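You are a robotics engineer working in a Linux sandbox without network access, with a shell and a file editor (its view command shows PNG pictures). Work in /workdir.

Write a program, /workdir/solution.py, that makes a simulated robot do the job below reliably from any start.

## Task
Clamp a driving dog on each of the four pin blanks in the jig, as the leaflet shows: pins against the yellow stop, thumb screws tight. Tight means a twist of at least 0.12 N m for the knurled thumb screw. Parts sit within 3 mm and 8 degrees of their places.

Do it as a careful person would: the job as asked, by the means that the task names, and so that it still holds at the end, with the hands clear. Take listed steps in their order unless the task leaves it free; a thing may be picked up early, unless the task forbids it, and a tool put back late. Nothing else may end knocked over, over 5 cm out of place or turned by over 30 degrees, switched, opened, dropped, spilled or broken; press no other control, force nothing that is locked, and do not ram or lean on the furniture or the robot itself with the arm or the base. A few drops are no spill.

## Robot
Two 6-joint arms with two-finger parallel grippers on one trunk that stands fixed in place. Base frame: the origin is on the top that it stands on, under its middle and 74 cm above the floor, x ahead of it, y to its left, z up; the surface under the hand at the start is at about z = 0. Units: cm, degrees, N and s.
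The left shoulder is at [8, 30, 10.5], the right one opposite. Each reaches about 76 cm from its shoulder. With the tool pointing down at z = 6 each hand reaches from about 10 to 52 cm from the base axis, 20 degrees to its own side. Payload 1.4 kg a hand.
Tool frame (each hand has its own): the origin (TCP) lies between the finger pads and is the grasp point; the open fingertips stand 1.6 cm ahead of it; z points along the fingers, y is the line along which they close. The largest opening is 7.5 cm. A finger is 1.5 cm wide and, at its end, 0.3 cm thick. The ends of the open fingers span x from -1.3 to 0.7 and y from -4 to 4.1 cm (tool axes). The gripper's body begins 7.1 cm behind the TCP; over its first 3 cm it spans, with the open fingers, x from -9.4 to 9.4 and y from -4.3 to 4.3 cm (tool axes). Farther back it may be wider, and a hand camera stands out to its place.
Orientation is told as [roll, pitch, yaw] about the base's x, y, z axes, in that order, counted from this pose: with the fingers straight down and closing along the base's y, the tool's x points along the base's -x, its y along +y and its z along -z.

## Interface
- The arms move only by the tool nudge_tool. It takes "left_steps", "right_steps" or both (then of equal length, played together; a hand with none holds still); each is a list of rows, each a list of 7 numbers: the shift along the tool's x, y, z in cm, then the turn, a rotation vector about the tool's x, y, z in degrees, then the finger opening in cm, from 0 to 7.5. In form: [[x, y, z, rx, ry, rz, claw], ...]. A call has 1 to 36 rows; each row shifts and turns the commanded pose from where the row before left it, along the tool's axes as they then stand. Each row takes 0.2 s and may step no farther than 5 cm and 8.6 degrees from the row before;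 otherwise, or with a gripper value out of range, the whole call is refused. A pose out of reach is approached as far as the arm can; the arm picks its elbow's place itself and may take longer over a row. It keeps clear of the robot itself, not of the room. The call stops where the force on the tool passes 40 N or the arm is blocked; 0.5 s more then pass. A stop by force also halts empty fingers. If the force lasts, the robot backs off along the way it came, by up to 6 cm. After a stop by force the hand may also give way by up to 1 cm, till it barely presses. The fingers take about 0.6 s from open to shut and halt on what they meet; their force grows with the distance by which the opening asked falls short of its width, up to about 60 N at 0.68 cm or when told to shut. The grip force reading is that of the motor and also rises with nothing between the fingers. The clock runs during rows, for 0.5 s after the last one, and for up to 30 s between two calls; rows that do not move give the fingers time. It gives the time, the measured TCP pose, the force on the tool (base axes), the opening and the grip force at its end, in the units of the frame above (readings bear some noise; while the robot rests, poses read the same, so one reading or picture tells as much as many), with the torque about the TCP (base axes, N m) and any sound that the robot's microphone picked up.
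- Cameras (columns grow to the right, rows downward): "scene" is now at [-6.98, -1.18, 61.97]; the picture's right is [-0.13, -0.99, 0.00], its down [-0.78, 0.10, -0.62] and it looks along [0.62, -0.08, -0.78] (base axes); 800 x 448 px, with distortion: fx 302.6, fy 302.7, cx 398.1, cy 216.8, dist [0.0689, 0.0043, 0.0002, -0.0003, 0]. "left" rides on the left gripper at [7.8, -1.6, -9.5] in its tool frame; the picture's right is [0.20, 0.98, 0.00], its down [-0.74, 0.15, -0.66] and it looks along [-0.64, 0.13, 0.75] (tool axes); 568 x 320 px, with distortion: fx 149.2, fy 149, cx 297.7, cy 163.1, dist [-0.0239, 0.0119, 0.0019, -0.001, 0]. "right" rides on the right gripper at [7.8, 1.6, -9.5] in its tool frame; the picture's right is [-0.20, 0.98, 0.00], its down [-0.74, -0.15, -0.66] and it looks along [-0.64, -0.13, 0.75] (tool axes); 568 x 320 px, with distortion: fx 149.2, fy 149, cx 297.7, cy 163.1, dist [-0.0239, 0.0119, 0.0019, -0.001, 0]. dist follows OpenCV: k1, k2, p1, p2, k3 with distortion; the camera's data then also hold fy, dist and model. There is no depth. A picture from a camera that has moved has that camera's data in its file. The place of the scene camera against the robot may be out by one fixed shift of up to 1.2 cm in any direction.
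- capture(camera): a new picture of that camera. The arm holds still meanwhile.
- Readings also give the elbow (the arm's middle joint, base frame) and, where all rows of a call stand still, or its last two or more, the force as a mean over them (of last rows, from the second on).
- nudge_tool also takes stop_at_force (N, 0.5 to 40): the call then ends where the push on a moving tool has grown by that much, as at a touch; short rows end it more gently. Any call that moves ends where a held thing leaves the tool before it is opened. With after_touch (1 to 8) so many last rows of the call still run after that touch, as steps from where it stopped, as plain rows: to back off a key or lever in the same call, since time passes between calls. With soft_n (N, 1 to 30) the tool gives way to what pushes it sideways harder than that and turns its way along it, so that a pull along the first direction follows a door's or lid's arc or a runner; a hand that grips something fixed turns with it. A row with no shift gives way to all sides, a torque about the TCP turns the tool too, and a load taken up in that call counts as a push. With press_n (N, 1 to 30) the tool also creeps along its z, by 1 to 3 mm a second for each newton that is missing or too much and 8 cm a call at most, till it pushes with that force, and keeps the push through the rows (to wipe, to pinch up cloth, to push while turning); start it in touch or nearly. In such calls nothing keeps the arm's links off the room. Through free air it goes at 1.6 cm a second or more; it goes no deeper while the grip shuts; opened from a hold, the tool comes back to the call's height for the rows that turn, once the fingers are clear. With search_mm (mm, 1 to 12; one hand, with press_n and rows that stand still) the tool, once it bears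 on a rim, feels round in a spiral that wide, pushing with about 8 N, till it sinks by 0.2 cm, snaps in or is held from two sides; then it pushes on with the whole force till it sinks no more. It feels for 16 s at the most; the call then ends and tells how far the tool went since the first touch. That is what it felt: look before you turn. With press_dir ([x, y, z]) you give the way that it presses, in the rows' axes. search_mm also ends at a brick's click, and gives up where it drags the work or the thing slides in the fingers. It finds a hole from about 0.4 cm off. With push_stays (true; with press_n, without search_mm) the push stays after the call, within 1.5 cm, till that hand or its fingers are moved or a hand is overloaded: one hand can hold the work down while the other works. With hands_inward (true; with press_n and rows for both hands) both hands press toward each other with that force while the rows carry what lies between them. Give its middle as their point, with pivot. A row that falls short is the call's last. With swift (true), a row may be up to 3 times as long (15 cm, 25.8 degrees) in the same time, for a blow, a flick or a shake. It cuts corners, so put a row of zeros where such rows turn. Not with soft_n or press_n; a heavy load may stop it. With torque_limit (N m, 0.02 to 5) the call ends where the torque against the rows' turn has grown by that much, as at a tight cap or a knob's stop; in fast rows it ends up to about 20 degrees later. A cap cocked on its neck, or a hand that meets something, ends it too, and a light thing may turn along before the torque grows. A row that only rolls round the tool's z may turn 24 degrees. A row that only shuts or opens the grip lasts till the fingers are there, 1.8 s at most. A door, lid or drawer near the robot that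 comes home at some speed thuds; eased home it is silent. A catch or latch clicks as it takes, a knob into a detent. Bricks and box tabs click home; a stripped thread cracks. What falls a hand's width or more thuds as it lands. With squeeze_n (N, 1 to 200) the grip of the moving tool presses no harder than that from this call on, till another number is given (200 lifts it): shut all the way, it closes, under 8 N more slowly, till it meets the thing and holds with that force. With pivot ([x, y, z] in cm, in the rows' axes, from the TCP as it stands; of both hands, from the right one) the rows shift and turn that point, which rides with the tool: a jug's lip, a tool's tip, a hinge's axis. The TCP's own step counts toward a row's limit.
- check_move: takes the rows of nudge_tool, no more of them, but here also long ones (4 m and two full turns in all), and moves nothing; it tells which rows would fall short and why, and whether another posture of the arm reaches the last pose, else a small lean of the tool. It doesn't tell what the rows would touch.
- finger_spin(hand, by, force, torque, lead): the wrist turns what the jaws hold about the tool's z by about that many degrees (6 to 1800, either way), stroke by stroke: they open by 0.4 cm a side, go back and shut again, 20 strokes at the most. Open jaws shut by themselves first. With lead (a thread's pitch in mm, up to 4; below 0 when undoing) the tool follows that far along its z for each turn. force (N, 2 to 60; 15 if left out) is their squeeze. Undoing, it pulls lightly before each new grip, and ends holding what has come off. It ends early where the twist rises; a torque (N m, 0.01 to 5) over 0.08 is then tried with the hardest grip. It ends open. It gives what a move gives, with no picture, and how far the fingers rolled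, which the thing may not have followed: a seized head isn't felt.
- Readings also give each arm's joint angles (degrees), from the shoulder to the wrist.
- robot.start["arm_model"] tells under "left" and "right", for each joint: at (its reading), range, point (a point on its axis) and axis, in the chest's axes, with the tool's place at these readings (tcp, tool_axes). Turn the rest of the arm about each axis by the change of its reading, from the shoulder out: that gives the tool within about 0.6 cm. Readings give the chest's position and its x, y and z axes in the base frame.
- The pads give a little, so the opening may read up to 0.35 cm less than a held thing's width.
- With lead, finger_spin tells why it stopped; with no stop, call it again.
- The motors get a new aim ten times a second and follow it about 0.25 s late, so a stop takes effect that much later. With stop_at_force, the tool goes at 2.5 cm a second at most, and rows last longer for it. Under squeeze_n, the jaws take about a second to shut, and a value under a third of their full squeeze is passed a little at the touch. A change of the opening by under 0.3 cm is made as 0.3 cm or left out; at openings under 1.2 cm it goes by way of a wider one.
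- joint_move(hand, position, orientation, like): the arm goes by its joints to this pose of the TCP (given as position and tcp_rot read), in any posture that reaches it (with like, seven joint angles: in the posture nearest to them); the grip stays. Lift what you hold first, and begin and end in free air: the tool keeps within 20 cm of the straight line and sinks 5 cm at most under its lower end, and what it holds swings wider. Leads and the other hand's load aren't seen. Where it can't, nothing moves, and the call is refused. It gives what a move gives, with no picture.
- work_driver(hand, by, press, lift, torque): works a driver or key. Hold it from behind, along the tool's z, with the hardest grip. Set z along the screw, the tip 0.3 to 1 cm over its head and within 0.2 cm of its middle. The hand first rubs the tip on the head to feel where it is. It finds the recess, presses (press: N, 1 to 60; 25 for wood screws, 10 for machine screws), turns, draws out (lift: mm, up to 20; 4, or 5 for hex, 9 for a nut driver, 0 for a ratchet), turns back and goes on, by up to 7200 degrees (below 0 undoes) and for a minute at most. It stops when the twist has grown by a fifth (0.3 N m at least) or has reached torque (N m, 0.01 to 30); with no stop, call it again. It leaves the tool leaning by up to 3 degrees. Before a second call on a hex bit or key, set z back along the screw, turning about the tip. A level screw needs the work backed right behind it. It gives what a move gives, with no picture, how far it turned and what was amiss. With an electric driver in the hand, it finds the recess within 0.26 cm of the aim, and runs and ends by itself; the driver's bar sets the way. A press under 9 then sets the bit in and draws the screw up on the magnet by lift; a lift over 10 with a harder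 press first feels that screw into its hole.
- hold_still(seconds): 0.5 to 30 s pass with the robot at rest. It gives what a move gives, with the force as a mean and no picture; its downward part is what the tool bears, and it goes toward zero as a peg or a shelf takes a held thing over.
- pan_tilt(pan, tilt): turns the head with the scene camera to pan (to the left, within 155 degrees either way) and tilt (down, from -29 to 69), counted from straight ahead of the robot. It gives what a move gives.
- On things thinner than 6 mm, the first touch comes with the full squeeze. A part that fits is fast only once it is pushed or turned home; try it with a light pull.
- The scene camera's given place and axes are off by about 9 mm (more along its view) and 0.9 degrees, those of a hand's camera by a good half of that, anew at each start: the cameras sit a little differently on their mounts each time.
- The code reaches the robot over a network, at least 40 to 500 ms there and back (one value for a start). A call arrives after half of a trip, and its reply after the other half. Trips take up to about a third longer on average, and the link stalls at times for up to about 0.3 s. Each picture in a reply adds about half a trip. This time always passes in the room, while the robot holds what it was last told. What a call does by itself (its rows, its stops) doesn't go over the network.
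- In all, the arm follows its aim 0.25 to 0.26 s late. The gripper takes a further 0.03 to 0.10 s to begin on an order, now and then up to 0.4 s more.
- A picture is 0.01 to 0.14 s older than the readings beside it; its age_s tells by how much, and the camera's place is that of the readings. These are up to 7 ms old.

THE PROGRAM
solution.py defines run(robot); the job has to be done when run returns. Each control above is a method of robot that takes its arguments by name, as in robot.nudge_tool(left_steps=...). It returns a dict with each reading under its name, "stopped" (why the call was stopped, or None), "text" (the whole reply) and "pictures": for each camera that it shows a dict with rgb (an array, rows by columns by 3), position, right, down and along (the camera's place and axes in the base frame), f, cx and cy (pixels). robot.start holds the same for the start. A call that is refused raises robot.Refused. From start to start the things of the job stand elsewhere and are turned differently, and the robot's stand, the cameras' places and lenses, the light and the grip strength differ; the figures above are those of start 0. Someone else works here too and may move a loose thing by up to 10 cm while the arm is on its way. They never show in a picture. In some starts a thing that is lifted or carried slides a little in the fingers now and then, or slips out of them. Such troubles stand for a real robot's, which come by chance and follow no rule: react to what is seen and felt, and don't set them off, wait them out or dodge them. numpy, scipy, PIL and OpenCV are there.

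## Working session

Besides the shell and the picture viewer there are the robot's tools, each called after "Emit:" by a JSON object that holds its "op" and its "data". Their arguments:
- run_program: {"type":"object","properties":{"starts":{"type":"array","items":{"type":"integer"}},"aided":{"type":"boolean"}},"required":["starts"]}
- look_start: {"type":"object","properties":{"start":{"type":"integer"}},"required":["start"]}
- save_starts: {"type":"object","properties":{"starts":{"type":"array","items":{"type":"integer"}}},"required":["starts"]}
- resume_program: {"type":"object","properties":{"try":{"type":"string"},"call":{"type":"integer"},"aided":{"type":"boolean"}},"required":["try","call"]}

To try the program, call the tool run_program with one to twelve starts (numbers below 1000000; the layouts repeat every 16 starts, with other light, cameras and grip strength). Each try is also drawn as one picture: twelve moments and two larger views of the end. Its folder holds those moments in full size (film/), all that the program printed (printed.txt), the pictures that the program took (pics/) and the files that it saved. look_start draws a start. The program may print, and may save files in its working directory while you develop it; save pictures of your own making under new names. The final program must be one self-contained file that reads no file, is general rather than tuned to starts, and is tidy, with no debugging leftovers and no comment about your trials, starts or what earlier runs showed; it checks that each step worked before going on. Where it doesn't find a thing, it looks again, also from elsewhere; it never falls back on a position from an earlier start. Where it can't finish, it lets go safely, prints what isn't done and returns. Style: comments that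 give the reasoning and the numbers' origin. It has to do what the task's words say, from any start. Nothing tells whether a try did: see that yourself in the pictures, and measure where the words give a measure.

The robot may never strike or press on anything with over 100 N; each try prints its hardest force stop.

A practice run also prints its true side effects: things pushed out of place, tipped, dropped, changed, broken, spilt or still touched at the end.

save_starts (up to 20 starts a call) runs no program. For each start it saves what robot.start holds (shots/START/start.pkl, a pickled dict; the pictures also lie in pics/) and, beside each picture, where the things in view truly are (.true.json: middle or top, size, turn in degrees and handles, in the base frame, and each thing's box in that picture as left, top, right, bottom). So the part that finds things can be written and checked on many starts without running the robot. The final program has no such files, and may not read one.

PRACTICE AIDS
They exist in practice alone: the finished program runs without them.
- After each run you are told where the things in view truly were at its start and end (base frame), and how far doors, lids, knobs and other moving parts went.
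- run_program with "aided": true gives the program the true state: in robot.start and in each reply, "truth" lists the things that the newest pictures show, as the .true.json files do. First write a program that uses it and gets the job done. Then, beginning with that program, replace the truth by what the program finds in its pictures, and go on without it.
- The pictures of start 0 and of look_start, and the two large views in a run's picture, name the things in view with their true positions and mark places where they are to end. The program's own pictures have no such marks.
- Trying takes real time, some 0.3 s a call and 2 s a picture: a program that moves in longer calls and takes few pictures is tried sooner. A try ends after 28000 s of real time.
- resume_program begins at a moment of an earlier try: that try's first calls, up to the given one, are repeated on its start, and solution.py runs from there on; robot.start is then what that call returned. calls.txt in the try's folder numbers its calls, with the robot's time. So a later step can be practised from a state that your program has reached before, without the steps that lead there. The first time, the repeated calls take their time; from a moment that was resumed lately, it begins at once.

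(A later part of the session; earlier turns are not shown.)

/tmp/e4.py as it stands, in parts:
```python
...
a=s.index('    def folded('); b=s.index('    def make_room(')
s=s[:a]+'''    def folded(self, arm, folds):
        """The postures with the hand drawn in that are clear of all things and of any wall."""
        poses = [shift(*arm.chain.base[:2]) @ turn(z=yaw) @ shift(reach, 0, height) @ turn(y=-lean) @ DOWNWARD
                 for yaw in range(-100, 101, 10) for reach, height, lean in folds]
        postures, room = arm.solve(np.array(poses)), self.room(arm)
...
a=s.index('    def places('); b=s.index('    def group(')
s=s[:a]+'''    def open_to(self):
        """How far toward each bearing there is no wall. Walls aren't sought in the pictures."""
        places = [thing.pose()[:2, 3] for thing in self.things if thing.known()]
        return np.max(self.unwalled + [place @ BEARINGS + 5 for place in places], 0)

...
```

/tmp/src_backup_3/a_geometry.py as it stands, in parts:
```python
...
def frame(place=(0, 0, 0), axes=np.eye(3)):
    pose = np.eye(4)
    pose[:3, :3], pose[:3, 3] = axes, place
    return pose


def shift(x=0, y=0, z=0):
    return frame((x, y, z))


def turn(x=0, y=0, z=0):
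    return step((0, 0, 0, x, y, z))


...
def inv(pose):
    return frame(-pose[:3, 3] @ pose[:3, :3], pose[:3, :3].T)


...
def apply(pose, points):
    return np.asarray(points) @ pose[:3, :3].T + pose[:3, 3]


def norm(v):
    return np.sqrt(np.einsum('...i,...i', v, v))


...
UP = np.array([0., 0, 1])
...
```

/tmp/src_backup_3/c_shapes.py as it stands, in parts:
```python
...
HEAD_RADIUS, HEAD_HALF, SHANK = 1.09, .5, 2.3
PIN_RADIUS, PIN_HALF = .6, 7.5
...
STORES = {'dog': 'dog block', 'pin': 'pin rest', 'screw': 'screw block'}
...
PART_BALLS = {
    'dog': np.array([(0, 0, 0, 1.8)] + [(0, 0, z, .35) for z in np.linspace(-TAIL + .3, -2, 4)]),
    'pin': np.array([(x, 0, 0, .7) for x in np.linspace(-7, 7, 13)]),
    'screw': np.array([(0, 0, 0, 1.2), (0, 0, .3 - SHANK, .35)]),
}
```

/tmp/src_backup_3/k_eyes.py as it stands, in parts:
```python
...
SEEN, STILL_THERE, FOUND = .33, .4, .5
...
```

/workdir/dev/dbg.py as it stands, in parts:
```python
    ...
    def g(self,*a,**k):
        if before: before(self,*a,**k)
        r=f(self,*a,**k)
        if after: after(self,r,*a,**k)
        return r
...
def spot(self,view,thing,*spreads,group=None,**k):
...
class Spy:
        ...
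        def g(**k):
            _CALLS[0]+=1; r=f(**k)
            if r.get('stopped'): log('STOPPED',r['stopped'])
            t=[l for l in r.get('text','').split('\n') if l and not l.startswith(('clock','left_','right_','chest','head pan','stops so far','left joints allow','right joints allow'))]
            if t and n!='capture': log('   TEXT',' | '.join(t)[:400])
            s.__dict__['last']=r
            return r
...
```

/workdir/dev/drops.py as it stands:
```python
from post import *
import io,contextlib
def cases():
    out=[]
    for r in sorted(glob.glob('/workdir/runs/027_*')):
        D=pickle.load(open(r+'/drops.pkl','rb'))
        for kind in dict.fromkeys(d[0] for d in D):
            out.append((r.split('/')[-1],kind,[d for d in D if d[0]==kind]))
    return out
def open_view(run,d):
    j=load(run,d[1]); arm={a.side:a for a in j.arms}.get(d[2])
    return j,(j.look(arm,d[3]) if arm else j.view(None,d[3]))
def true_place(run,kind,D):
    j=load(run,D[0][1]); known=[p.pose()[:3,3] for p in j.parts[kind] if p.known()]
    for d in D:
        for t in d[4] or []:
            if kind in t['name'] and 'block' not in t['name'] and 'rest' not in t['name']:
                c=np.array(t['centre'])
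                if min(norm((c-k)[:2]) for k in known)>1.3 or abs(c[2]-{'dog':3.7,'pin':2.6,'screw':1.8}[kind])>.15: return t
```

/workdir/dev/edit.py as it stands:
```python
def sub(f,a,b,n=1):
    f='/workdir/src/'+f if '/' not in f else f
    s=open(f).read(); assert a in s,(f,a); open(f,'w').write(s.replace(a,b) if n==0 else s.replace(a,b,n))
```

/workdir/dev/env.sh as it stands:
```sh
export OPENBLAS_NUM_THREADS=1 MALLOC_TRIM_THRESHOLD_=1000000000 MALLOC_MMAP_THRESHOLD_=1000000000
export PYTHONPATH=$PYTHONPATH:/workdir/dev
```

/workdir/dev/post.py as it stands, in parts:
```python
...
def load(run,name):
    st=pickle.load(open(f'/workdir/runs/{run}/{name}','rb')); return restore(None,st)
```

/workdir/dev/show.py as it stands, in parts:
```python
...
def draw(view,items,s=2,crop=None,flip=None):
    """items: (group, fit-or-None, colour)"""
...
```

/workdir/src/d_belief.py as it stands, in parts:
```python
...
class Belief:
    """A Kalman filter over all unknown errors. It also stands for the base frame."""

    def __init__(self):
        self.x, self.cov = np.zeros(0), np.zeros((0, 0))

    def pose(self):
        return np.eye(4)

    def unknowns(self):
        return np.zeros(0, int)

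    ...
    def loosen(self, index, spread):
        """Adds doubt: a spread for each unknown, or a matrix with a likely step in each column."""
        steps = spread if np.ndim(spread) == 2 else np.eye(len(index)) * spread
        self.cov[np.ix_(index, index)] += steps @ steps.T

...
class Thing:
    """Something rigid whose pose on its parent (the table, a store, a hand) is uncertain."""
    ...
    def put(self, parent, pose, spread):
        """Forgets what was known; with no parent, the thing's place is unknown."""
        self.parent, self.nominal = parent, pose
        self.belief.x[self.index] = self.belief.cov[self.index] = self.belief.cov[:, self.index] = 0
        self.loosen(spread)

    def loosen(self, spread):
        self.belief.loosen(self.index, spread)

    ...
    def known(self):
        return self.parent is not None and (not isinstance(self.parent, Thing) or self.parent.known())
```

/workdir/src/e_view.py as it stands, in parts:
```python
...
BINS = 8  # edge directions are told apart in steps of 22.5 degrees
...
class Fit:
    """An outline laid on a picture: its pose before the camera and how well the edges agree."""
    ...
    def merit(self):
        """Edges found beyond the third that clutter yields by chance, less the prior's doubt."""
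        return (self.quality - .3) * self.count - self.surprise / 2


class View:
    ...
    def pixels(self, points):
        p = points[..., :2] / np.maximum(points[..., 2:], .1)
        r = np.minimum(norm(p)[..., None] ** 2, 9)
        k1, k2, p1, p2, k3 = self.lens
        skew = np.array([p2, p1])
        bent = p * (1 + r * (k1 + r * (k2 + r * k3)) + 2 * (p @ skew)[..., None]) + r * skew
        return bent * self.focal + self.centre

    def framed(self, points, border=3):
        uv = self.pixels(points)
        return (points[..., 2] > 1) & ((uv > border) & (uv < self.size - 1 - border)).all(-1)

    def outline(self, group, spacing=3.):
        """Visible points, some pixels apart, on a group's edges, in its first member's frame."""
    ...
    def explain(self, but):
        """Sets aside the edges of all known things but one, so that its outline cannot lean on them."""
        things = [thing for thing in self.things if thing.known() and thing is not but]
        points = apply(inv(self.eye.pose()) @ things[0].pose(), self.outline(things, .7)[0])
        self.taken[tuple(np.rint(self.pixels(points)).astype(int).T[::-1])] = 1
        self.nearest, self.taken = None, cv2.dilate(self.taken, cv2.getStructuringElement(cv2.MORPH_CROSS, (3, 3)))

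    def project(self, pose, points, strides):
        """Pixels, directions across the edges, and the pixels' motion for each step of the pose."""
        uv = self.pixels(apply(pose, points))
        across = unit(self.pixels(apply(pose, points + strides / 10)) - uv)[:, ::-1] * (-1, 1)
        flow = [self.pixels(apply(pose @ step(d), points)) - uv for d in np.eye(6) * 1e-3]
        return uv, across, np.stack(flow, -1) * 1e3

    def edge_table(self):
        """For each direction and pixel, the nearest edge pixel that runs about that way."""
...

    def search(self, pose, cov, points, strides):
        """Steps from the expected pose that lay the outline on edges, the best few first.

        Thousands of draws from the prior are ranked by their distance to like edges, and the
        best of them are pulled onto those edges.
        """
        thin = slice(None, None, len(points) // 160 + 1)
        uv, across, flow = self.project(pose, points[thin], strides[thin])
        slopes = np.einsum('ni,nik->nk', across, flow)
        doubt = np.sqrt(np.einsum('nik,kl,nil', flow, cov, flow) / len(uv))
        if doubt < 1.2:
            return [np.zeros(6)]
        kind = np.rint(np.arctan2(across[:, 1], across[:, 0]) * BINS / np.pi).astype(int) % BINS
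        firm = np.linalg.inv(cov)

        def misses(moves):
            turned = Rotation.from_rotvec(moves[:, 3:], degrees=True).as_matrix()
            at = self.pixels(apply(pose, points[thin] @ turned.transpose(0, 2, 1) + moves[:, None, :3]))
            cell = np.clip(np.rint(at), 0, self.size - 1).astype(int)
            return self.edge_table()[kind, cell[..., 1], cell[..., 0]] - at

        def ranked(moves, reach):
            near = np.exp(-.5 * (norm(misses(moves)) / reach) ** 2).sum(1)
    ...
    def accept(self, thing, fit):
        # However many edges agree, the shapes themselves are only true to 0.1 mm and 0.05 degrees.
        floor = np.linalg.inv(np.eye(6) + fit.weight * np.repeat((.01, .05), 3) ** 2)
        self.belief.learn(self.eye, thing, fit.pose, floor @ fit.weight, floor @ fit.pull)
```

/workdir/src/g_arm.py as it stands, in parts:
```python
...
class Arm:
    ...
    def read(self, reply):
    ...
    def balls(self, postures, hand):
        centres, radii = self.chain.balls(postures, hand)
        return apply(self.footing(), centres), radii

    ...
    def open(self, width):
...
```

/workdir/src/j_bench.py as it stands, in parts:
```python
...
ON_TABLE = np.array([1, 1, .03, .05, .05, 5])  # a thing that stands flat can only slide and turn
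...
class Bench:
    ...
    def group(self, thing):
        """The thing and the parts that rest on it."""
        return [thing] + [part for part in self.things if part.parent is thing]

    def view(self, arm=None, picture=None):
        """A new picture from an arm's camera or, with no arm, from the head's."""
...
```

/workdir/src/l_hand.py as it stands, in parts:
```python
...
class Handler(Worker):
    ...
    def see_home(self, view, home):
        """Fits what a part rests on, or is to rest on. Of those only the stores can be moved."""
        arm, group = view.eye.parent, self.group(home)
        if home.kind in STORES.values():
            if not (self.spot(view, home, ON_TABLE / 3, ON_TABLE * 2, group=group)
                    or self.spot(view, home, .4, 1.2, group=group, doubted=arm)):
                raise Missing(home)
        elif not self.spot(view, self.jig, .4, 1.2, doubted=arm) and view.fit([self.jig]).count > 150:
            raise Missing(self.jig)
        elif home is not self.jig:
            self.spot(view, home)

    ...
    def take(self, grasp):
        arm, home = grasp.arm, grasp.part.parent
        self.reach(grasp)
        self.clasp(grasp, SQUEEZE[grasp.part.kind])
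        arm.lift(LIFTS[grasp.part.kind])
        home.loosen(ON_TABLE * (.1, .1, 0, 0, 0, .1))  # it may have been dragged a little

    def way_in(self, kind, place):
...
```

View /tmp/a.jpg

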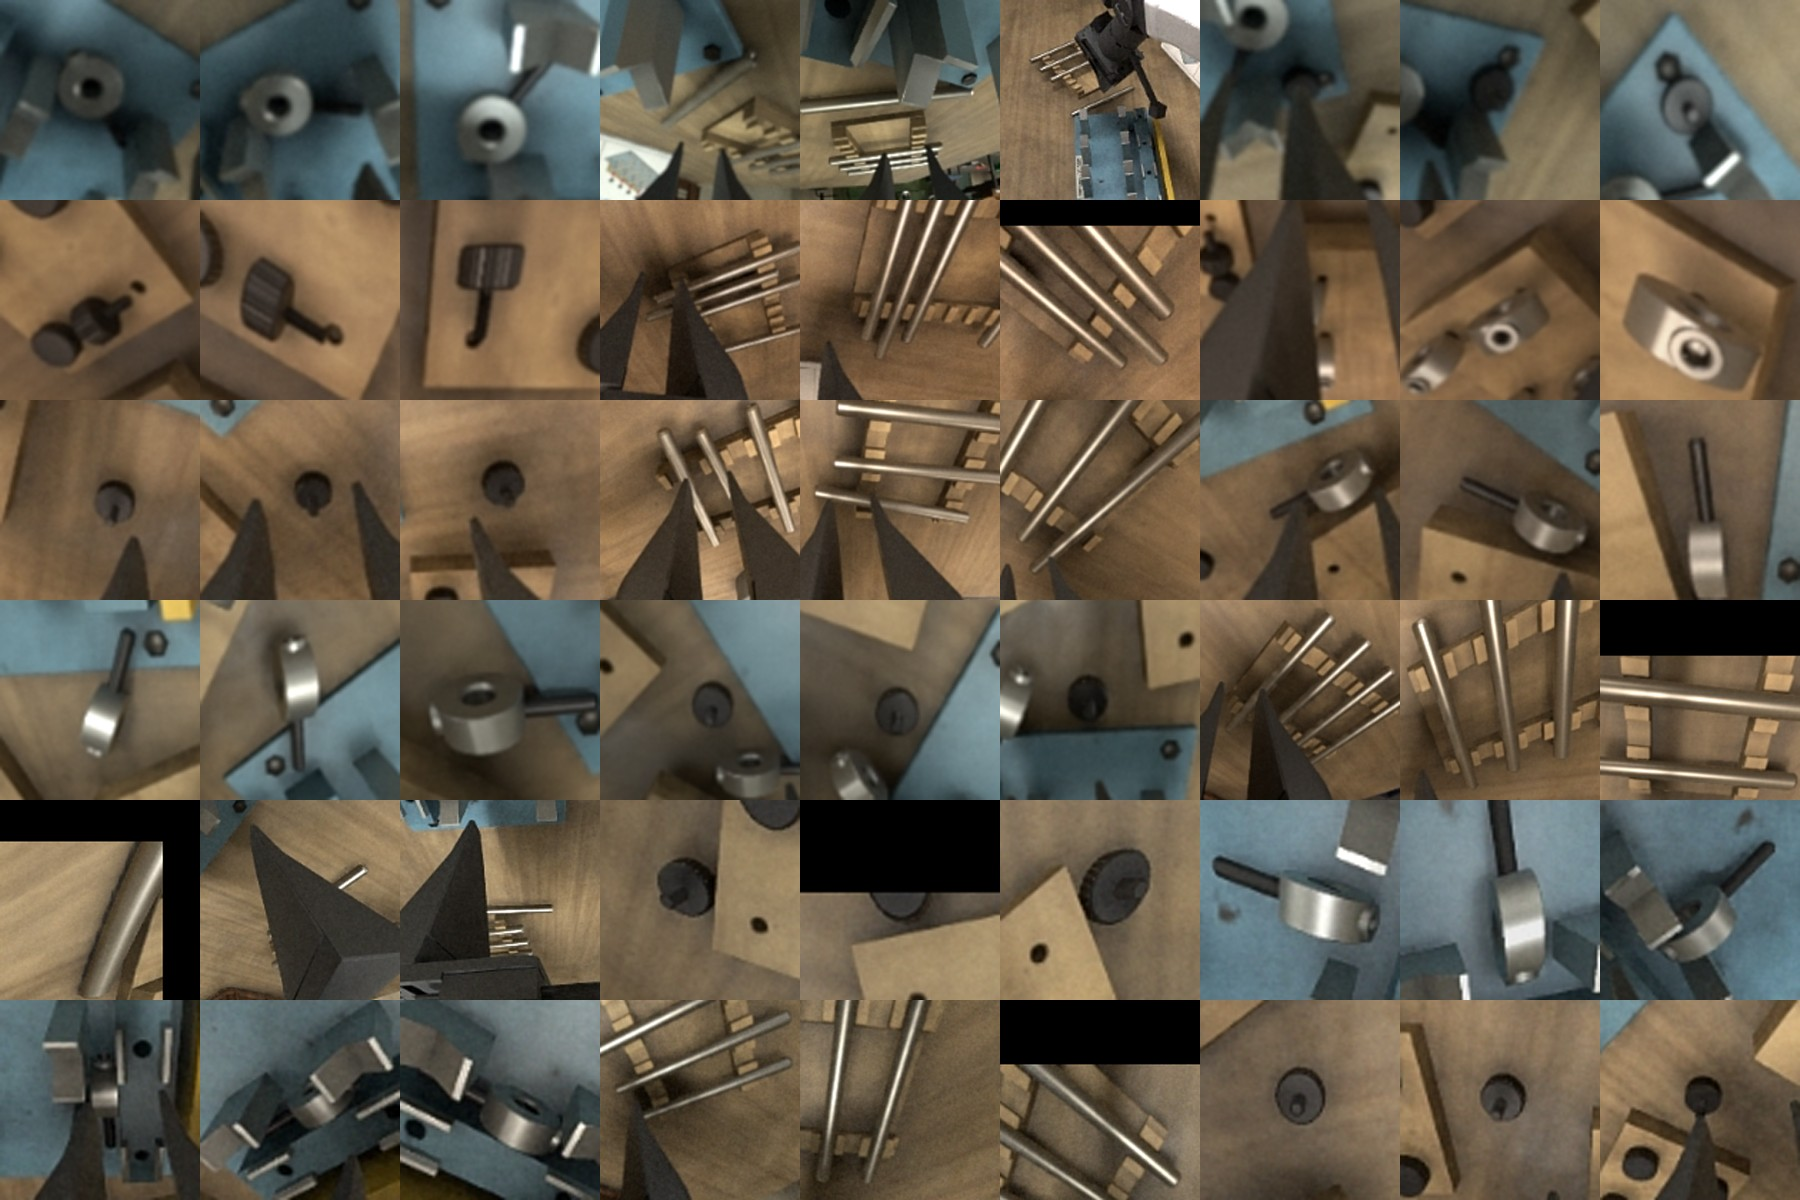

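```bash
cd /workdir; . dev/env.sh; cat > /tmp/e.py <<'E'
from edit import sub
sub('e_view.py','''    def search(self, pose''','''    def toward_edges(self, uv, across):
        """For each pixel, the step to the nearest edge that lies the same way."""
        kind = np.rint(np.arctan2(across[:, 1], across[:, 0]) * BINS / np.pi).astype(int) % BINS
        cell = np.clip(np.rint(uv), 0, self.size - 1).astype(int)
        return self.edge_table()[kind, cell[..., 1], cell[..., 0]] - uv

    def scan(self, thing, shifts):
        """Tries a thing's outline at many shifts; returns the best score and the shift that has it."""
        points, strides = self.outline([thing], 4)
        if len(points) < 9:
            return -np.inf, shifts[0]
        thin = slice(None, None, len(points) // 50 + 1)
        camera, pose = inv(self.eye.pose()), thing.pose()
        uv, ahead = self.pixels(apply(camera @ pose, [points[thin], (points + strides / 10)[thin]]))
        motion = self.pixels(apply(camera, pose[:3, 3] + shifts)) - self.pixels((camera @ pose)[:3, 3])
        misses = norm(self.toward_edges(uv + motion[:, None], (ahead - uv)[:, ::-1] * (-1, 1)))
        scores = (np.exp(-.5 * (misses / 1.7) ** 2) - .45).sum(1) / np.sqrt(len(uv))
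        return scores.max(), shifts[scores.argmax()]

    def search(self, pose''')
sub('e_view.py','''        kind = np.rint(np.arctan2(across[:, 1], across[:, 0]) * BINS / np.pi).astype(int) % BINS
        firm = np.linalg.inv(cov)
''','''        firm = np.linalg.inv(cov)
''')
sub('e_view.py','''            at = self.pixels(apply(pose, points[thin] @ turned.transpose(0, 2, 1) + moves[:, None, :3]))
            cell = np.clip(np.rint(at), 0, self.size - 1).astype(int)
            return self.edge_table()[kind, cell[..., 1], cell[..., 0]] - at
''','''            moved = points[thin] @ turned.transpose(0, 2, 1) + moves[:, None, :3]
            return self.toward_edges(self.pixels(apply(pose, moved)), across)
''')
sub('d_belief.py','''    """A Kalman filter over all unknown errors. It also stands for the base frame."""
''','''    """A Kalman filter over all unknown errors. It also stands for the base frame."""
    kind = 'table'
''')
sub('l_hand.py','''        if home.kind in STORES.values():
''','''        if home is self.belief:  # bare wood has no outline, but what stands on it has
            for thing in (self.jig, *self.stores.values()):
                self.spot(view, thing, group=self.group(thing))
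        elif home.kind in STORES.values():
''')
sub('l_hand.py','''        home.loosen(ON_TABLE * (.1, .1, 0, 0, 0, .1))  # it may have been dragged a little
''','''        if home is not self.belief:
            home.loosen(ON_TABLE * (.1, .1, 0, 0, 0, .1))  # it may have been dragged a little
''')
E
python /tmp/e.py
cat > src/m_loose.py <<'E'
# ------------------------------------------------------------------------ parts that have fallen

def all_round(rest, count, span=360):
    return [turn(z=yaw) @ rest for yaw in np.arange(count) * span / count]


# The ways in which a part comes to rest on a level surface: a dog on its rim and tail, on its face
# or in a hole; a screw on its side, on its head or in a hole.
ON_RIM, ON_FACE = shift(z=1.7) @ turn(x=75), shift(z=.69) @ turn(y=90)
ON_SIDE, ON_HEAD = shift(z=HEAD_RADIUS) @ turn(x=90), shift(z=HEAD_HALF) @ turn(x=180)
RESTS = {'dog': all_round(ON_RIM, 15) + all_round(ON_FACE, 12) + all_round(shift(z=2.5), 6, 180),
         'screw': all_round(ON_SIDE, 12) + [ON_HEAD, shift(z=1)],
         'pin': all_round(shift(z=PIN_RADIUS), 24, 180)}
ASTRAY = {'dog': (.5, .5, .5, 12, 12, 12), 'screw': (.5, .5, .5, 12, 12, 12), 'pin': (1, .5, 1, 0, 6, 4)}


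def grid(reach, spacing):
    steps = np.arange(-reach, reach + .01, spacing)
    return np.array([(x, y, 0) for x in steps for y in steps])


class Finder(Job):
    def level(self, point):
        """The height of whatever stands at a point of the table."""
        tops = [0]
        for thing in (self.jig, *self.stores.values()):
            for middle, half, _ in thing.shape.bounds:
                box = thing.pose() @ middle
                size = abs(middle[:3, :3]) @ half
                if (abs(apply(inv(thing.pose()), point) - middle[:3, 3]) < size)[:2].all():
                    tops.append(box[2, 3] + size[2])
        return max(tops)

    def guesses(self, view, part, hint):
        """The poses at which a lost part fits a picture best, as (fit, pose), best first."""
        view.explain(but=part)
        shifts, rough, fits = grid(2, .2), [], []
        for tile in hint + grid(16, 4):
            tile[2] = self.level(tile)
            if norm(tile - hint) < 18 and view.framed(apply(inv(view.eye.pose()), tile)):
                for rest in RESTS[part.kind]:
                    part.put(self.belief, frame(tile) @ rest, 0)
                    score, aside = view.scan(part, shifts)
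                    rough.append((score, frame(tile + aside) @ rest))
        for _, pose in sorted(rough, key=lambda guess: -guess[0])[:40]:
            part.put(self.belief, pose, ASTRAY[part.kind])
            fit = view.fit([part])
            fits.append((fit, view.eye.pose() @ fit.pose))
        part.parent = None
        return sorted(fits, key=lambda guess: -guess[0].merit())
E
cat > /tmp/t.py <<'E'
from drops import *
import post; post.log=lambda *a:None
ims=[]; C=cases(); sel=[int(a) for a in sys.argv[2:]] or range(len(C))
for n in sel:
    run,kind,D=C[n]; t=true_place(run,kind,D); c=np.array(t['centre'],float); row=f'{n} {run[4:]} {kind}:'
    for d in D[:3]:
        j,v=open_view(run,d); j.__class__=post.Finder; j.see_home(v,j.belief); t0=time.time()
        part=[p for p in j.parts[kind] if not p.known()][0]
        hint=(d[5][:3,3]+c)/2*(1,1,0)
        G=j.guesses(v,part,hint)
        mid={'dog':(0,0,-1.35),'screw':(0,0,-.9),'pin':(0,0,0)}[kind]
        err=[norm(apply(p,mid)-c) for f,p in G]
        ok=[k for k,e in enumerate(err) if e<(1.5 if kind!='pin' else 2.5)]; bad=[k for k in range(len(G)) if err[k]>3]
        s=lambda k:f'{G[k][0].quality:.2f}/{G[k][0].count}/{G[k][0].merit():.0f}'
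        row+=' | '+(f'#{ok[0]} {s(ok[0])}' if ok else 'none')+(f' vs {s(bad[0])}' if bad else '')
        if G:
            part.put(j.belief,G[0][1],0); im=draw(v,[([part],None,(0,255,0))],2,flip=False)
            u=(2*v.pixels(apply(inv(v.eye.pose()),G[0][1][:3,3]))).astype(int).clip(0,1200); h=140 if kind=='pin' else 70
            im=np.pad(im,((300,900),(300,900),(0,0))); ims.append(cv2.resize(im[u[1]+300-h:u[1]+300+h,u[0]+300-h:u[0]+300+h],(200,200)))
    print(row,f'{time.time()-t0:.0f}s',flush=True)
tile(ims,9,f'/tmp/{sys.argv[1]}.jpg')
E
python /tmp/t.py a 0 1 2 3 4 5 6 7 8 > /tmp/o1 2>&1 & python /tmp/t.py b 9 10 11 12 13 14 15 16 17 > /tmp/o2 2>&1; wait; cat /tmp/o1 /tmp/o2
```

```text
0 start0 dog: | #1 0.53/67/15 vs 0.94/28/18 | #0 0.59/70/18 vs 0.82/21/10 | #3 0.61/65/20 vs 0.67/75/26 13s
1 start0 pin: | #0 0.68/49/17 vs 0.63/47/13 | #4 0.86/59/32 vs 0.80/128/60 | #0 0.96/30/20 vs 0.87/29/16 9s
2 start0 screw: | #0 0.73/18/8 vs 0.52/25/5 | #0 0.81/27/12 vs 0.46/34/5 | #0 0.75/39/17 vs 0.57/33/9 6s
3 start1 screw: | #0 0.71/38/15 vs 0.63/15/4 | #0 0.63/57/18 vs 0.74/35/12 | #0 0.60/45/13 vs 0.59/26/7 6s
4 start1 pin: | #5 0.86/45/24 vs 0.75/78/35 | #9 0.72/54/22 vs 0.93/59/37 | #1 0.70/88/34 vs 0.87/77/42 10s
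5 start1 dog: | #1 0.69/31/11 vs 0.61/40/12 | #0 0.56/60/14 vs 0.66/38/13 | #0 0.63/107/30 vs 0.83/28/14 12s
6 start3 screw: | #0 0.85/31/17 vs 0.70/25/8 | #0 0.80/33/16 vs 0.54/21/5 | #0 0.82/34/18 vs 0.47/36/6 7s
7 start3 pin: | #7 0.54/28/7 vs 0.82/23/12 | #9 0.54/42/10 vs 0.69/48/16 | #0 0.56/89/23 vs 0.95/31/18 11s
8 start3 dog: | #0 0.74/58/25 vs 0.64/56/19 | #0 0.82/66/34 vs 0.56/68/17 | none vs 0.68/71/26 12s
9 start4 dog: | #1 0.73/54/23 vs 0.63/95/30 | #0 0.68/74/27 vs 1.00/19/11 | #0 0.76/75/33 vs 0.63/62/20 13s
10 start4 screw: | #0 0.84/35/19 vs 0.63/27/8 | #0 0.89/34/20 vs 0.88/17/9 | #0 0.78/34/16 vs 0.67/29/9 7s
11 start4 pin: | none vs 0.61/72/22 | none vs 0.89/57/33 | #0 0.87/111/56 vs 0.80/85/40 10s
12 start5 pin: | #0 0.84/66/35 vs 0.71/77/32 | none vs 0.71/44/16 | #0 0.86/35/20 vs 0.67/44/16 12s
13 start5 screw: | #1 0.64/43/15 vs 0.79/11/5 | #2 0.94/18/12 vs 0.94/25/15 | #0 0.83/52/26 vs 0.68/13/5 6s
14 start5 dog: | #0 0.79/100/49 vs 0.93/14/8 | #0 0.78/104/49 vs 0.63/26/8 | #0 0.90/72/43 vs 0.48/57/10 13s
15 start7 dog: | none vs 0.60/89/23 | none vs 0.81/40/15 | none vs 0.69/75/22 15s
16 start7 pin: | #21 0.61/38/9 vs 0.67/74/26 | #6 0.64/55/18 vs 0.80/58/27 | #1 0.86/46/25 vs 0.64/100/33 11s
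17 start7 screw: | #0 0.94/43/27 vs 0.55/43/10 | #0 0.90/29/17 vs 0.62/20/6 | #0 0.91/27/16 vs 0.88/22/12 7s
```

```bash
cd /workdir; . dev/env.sh; python -c "
import cv2,numpy as np
cv2.imwrite('/tmp/c.jpg',np.vstack([cv2.imread('/tmp/a.jpg'),cv2.imread('/tmp/b.jpg')]))"
```

```text
(no output)
```

View /tmp/c.jpg

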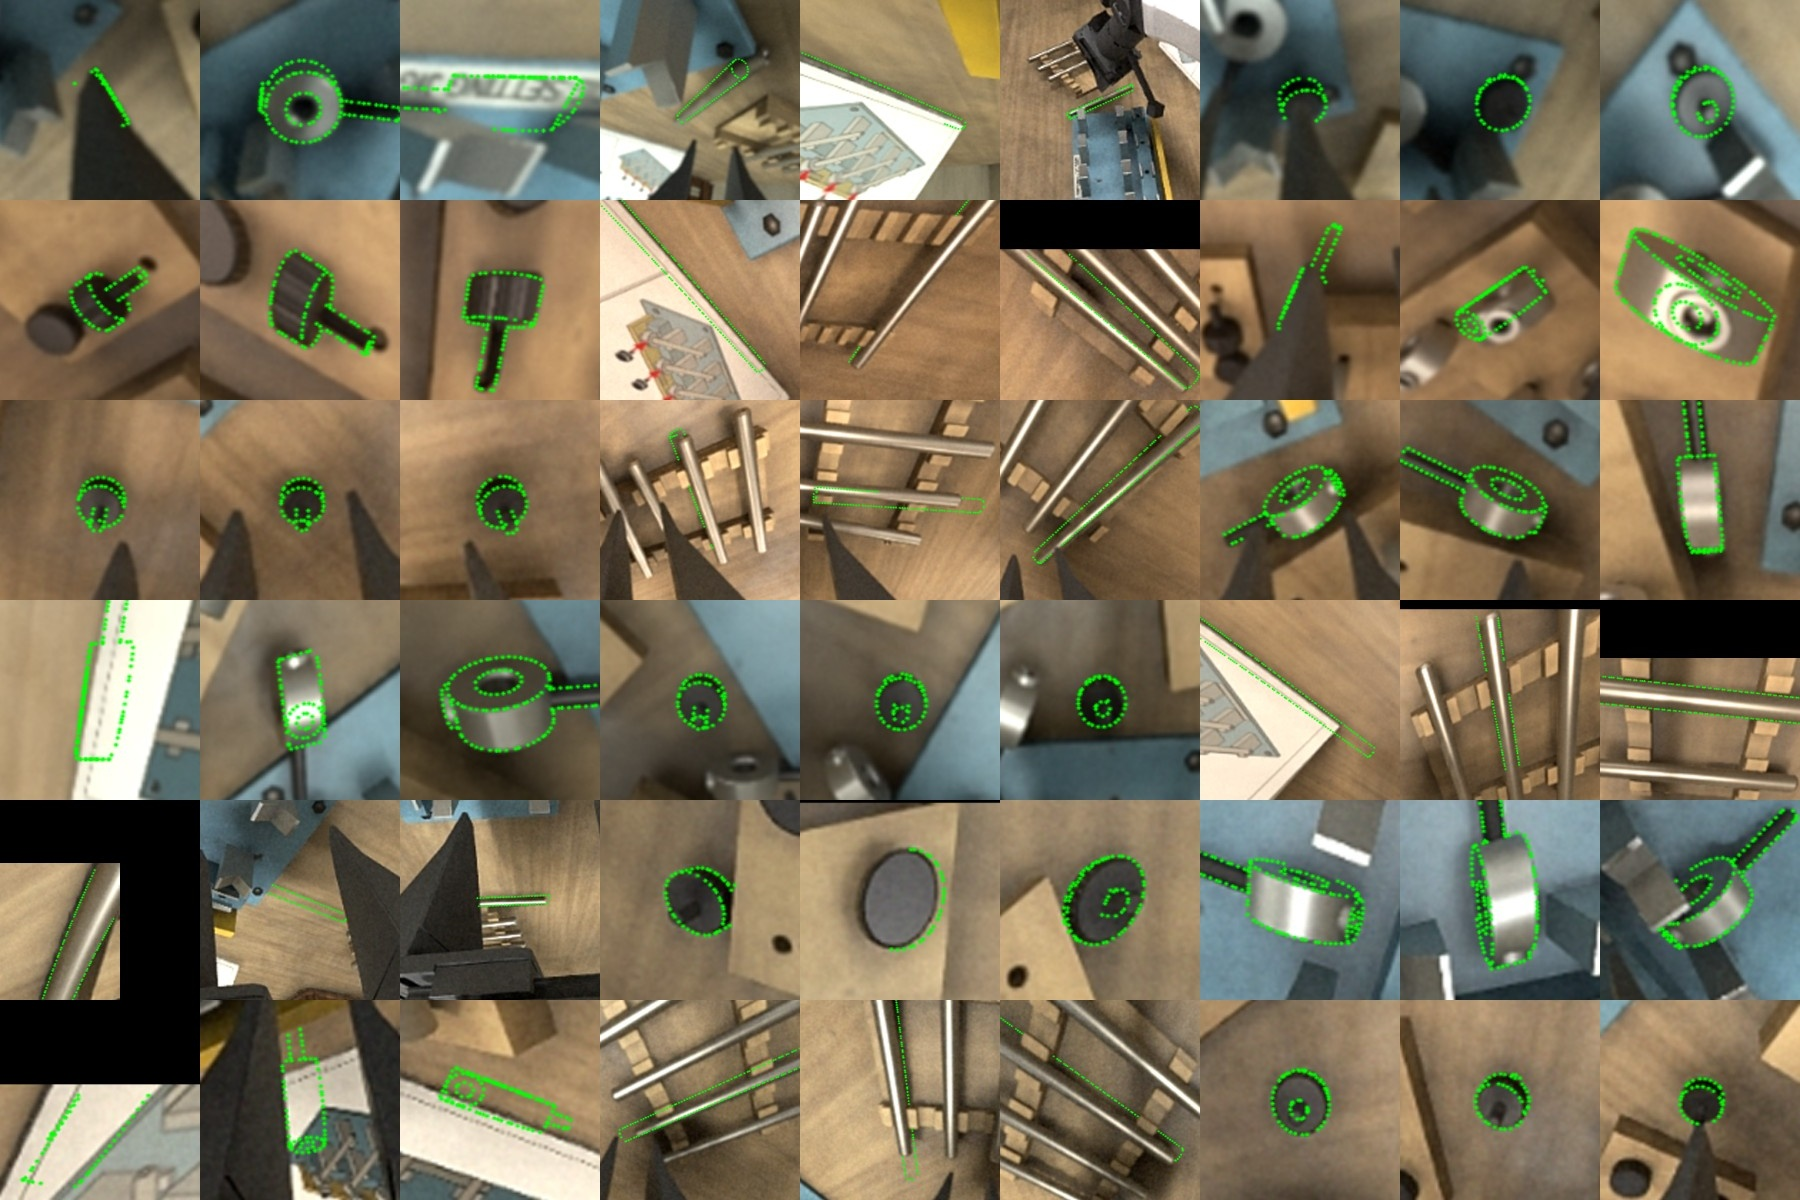

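```bash
cd /workdir; . dev/env.sh; cat > /tmp/e.py <<'E'
from edit import sub
sub('e_view.py','''    def project(self, pose''','''    def shelve(self, lost):
        """Keeps the picture for a search: the camera's pose is fixed, and misleading areas are set aside.

        Those are the print on the leaflet, the gleam on other parts, and the arms.
        """
        camera = self.eye.pose()
        self.eye = Thing(self.belief, 'camera', self.belief, camera, [.07] * 3 + [.2] * 3)
        for thing in self.things:
            if thing.known() and thing.kind in ('leaflet', *STORES):
                points = apply(inv(camera) @ thing.pose(), thing.shape.points)
                uv = self.pixels(points[points[:, 2] > .3 * norm(points)]).astype(np.int32)
                if len(uv):
                    cv2.fillConvexPoly(self.taken, cv2.convexHull(uv), 1)
        self.balls = self.balls[0], self.balls[1] + .25
        self.explain(but=lost)

    def project(self, pose''')
sub('l_hand.py','''            for thing in (self.jig, *self.stores.values()):
                self.spot(view, thing, group=self.group(thing))
''','''            for thing in (self.jig, *self.stores.values(), self.leaflet):
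                if thing.known():
                    self.spot(view, thing, group=self.group(thing))
''')
s=open('/workdir/src/m_loose.py').read()
s=s[:s.index('class Finder')]+'''class Finder(Job):
    def level(self, points):
        """The height of the highest thing under any of the points."""
        tops = [0]
        for thing in (self.jig, *self.stores.values()):
            local = apply(inv(thing.pose()), points)
            for middle, half, _ in thing.shape.bounds:
                size = abs(middle[:3, :3]) @ half
                if (abs(local - middle[:3, 3]) < size)[:, :2].all(1).any():
                    tops.append(middle[2, 3] + size[2])
        return max(tops)

    def guesses(self, view, part, hint):
        """The poses near a hint at which a lost part fits one picture best."""
        shifts, rough, fits = grid(2, .2), [], []
        body = PART_BALLS[part.kind][PART_BALLS[part.kind][:, 2] == 0, :3]
        for tile in hint + grid(16, 4):
            if norm(tile - hint) < 18 and view.framed(apply(inv(view.eye.pose()), tile)):
                for rest in RESTS[part.kind]:
                    pose = frame(tile + UP * self.level(apply(frame(tile) @ rest, body))) @ rest
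                    part.put(self.belief, pose, 0)
                    score, aside = view.scan(part, shifts)
                    rough.append((score, frame(aside) @ pose))
        for _, pose in sorted(rough, key=lambda guess: -guess[0])[:50]:
            part.put(self.belief, pose, ASTRAY[part.kind])
            fits.append(view.fit([part]))
        poses = []
        for fit in sorted(fits, key=Fit.merit, reverse=True):
            pose = view.eye.pose() @ fit.pose
            if fit.quality > FOUND and all(norm((pose - other)[:3] @ (1, 0, 1, 1)) > .5 for other in poses):
                poses.append(pose)
        return poses[:12]

    def support(self, views, part, pose):
        """How well all pictures agree with a part near a pose, and the pose that they make of it."""
        for _ in range(2):  # the second round judges the pose that the first has found
            kept = self.belief.x.copy(), self.belief.cov.copy()
            part.put(self.belief, pose, np.array(ASTRAY[part.kind]))
            merits = []
            for view in views:
                fit = view.fit([part])
                if fit.quality > STILL_THERE:
                    view.accept(part, fit)
                merits.append((fit.quality - .42) * fit.count)
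            pose = part.pose()
            self.belief.x, self.belief.cov = kept
        return merits, pose
'''
open('/workdir/src/m_loose.py','w').write(s)
E
python /tmp/e.py
cat > /tmp/t.py <<'E'
from drops import *
import post; post.log=lambda *a:None
ims=[]; C=cases(); sel=[int(a) for a in sys.argv[2:]] or range(len(C))
for n in sel:
    run,kind,D=C[n]; t=true_place(run,kind,D); c=np.array(t['centre'],float); row=f'{n} {run[4:]} {kind}:'
    V=[]; t0=time.time()
    J=load(run,D[-1][1]); J.__class__=post.Finder; part=[p for p in J.parts[kind] if not p.known()][0]
    for d in D[:3]:
        j,v=open_view(run,d); j.see_home(v,j.belief); p=[p for p in j.parts[kind] if not p.known()][0]; v.shelve(p)
        v.belief,v.things=J.belief,J.things; v.eye=Thing(J.belief,'camera',J.belief,v.eye.pose(),[.07]*3+[.2]*3); V.append(v)
    hint=(D[0][5][:3,3]+c)/2*(1,1,0)
    G=[J.support([v]+[w for w in V if w is not v],part,p) for v in V for p in J.guesses(v,part,hint)]
    G.sort(key=lambda g:-sum(g[0]))
    mid={'dog':(0,0,-1.35),'screw':(0,0,-.9),'pin':(0,0,0)}[kind]
    err=[norm(apply(p,mid)-c) for f,p in G]
    ok=[k for k,e in enumerate(err) if e<1.2]; bad=[k for k in range(len(G)) if err[k]>2]
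    s=lambda k:f'{np.round(G[k][0]).astype(int)} e{err[k]:.1f}'
    row+=' | '+(f'#{ok[0]} {s(ok[0])}' if ok else 'none')+(f' vs {s(bad[0])}' if bad else '')
    for v in V:
        part.put(J.belief,G[0][1],0); im=draw(v,[([part],None,(0,255,0))],2,flip=False)
        u=(2*v.pixels(apply(inv(v.eye.pose()),G[0][1][:3,3]))).astype(int).clip(0,1200); h=160 if kind=='pin' else 70
        im=np.pad(im,((300,900),(300,900),(0,0))); ims.append(cv2.resize(im[u[1]+300-h:u[1]+300+h,u[0]+300-h:u[0]+300+h],(170,170)))
    print(row,f'{time.time()-t0:.0f}s',flush=True)
tile(ims,9,f'/tmp/{sys.argv[1]}.jpg')
E
cat > /tmp/both.sh <<'E'
python /tmp/t.py a 0 1 2 3 4 5 6 7 8 > /tmp/o1 2>&1 & python /tmp/t.py b 9 10 11 12 13 14 15 16 17 > /tmp/o2 2>&1; wait; cat /tmp/o1 /tmp/o2
python -c "
import cv2,numpy as np
cv2.imwrite('/tmp/c.jpg',np.vstack([cv2.imread('/tmp/a.jpg'),cv2.imread('/tmp/b.jpg')]))"
E
bash /tmp/both.sh
```

```text
0 start0 dog: | #0 [14  7 14] e0.2 vs [23  0 -4] e12.7 48s
1 start0 pin: | #0 [10 24 11] e1.1 vs [11 20 10] e2.0 52s
2 start0 screw: | #3 [ 9  2 -2] e0.4 vs [3 0 0] e11.8 24s
3 start1 screw: | #0 [7 9 2] e0.8 vs [5 0 0] e2.3 26s
4 start1 pin: | #1 [32  5 11] e1.2 vs [ 5 33 13] e19.8 50s
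5 start1 dog: | #0 [21  0 39] e1.0 vs [13 -5 -3] e15.0 48s
6 start3 screw: | #0 [12 13 12] e1.2 vs [ 1 -3 -1] e13.9 26s
7 start3 pin: | #0 [12  2 31] e0.9 vs [19  2 -5] e2.0 47s
8 start3 dog: | #2 [20 25 24] e1.2 vs [14 16 12] e3.2 50s
9 start4 dog: | #0 [11 20 19] e0.6 vs [30  0  0] e20.6 50s
10 start4 screw: | #0 [14 15  8] e0.8 vs [5 0 0] e15.1 29s
11 start4 pin: | #0 [26  8 50] e0.7 vs [25  0 44] e20.2 49s
12 start5 pin: | #0 [16 26  3] e1.1 vs [28  3  4] e2.3 54s
13 start5 screw: | #2 [16  6 12] e0.7 vs [ 7  0 -1] e9.4 23s
14 start5 dog: | #0 [36 41 31] e0.5 vs [14 14 10] e2.3 48s
15 start7 dog: | none vs [5 6 1] e2.7 50s
16 start7 pin: | none vs [34  0 17] e17.4 48s
17 start7 screw: | #0 [10 16 13] e0.3 vs [11  0  0] e13.3 26s
```

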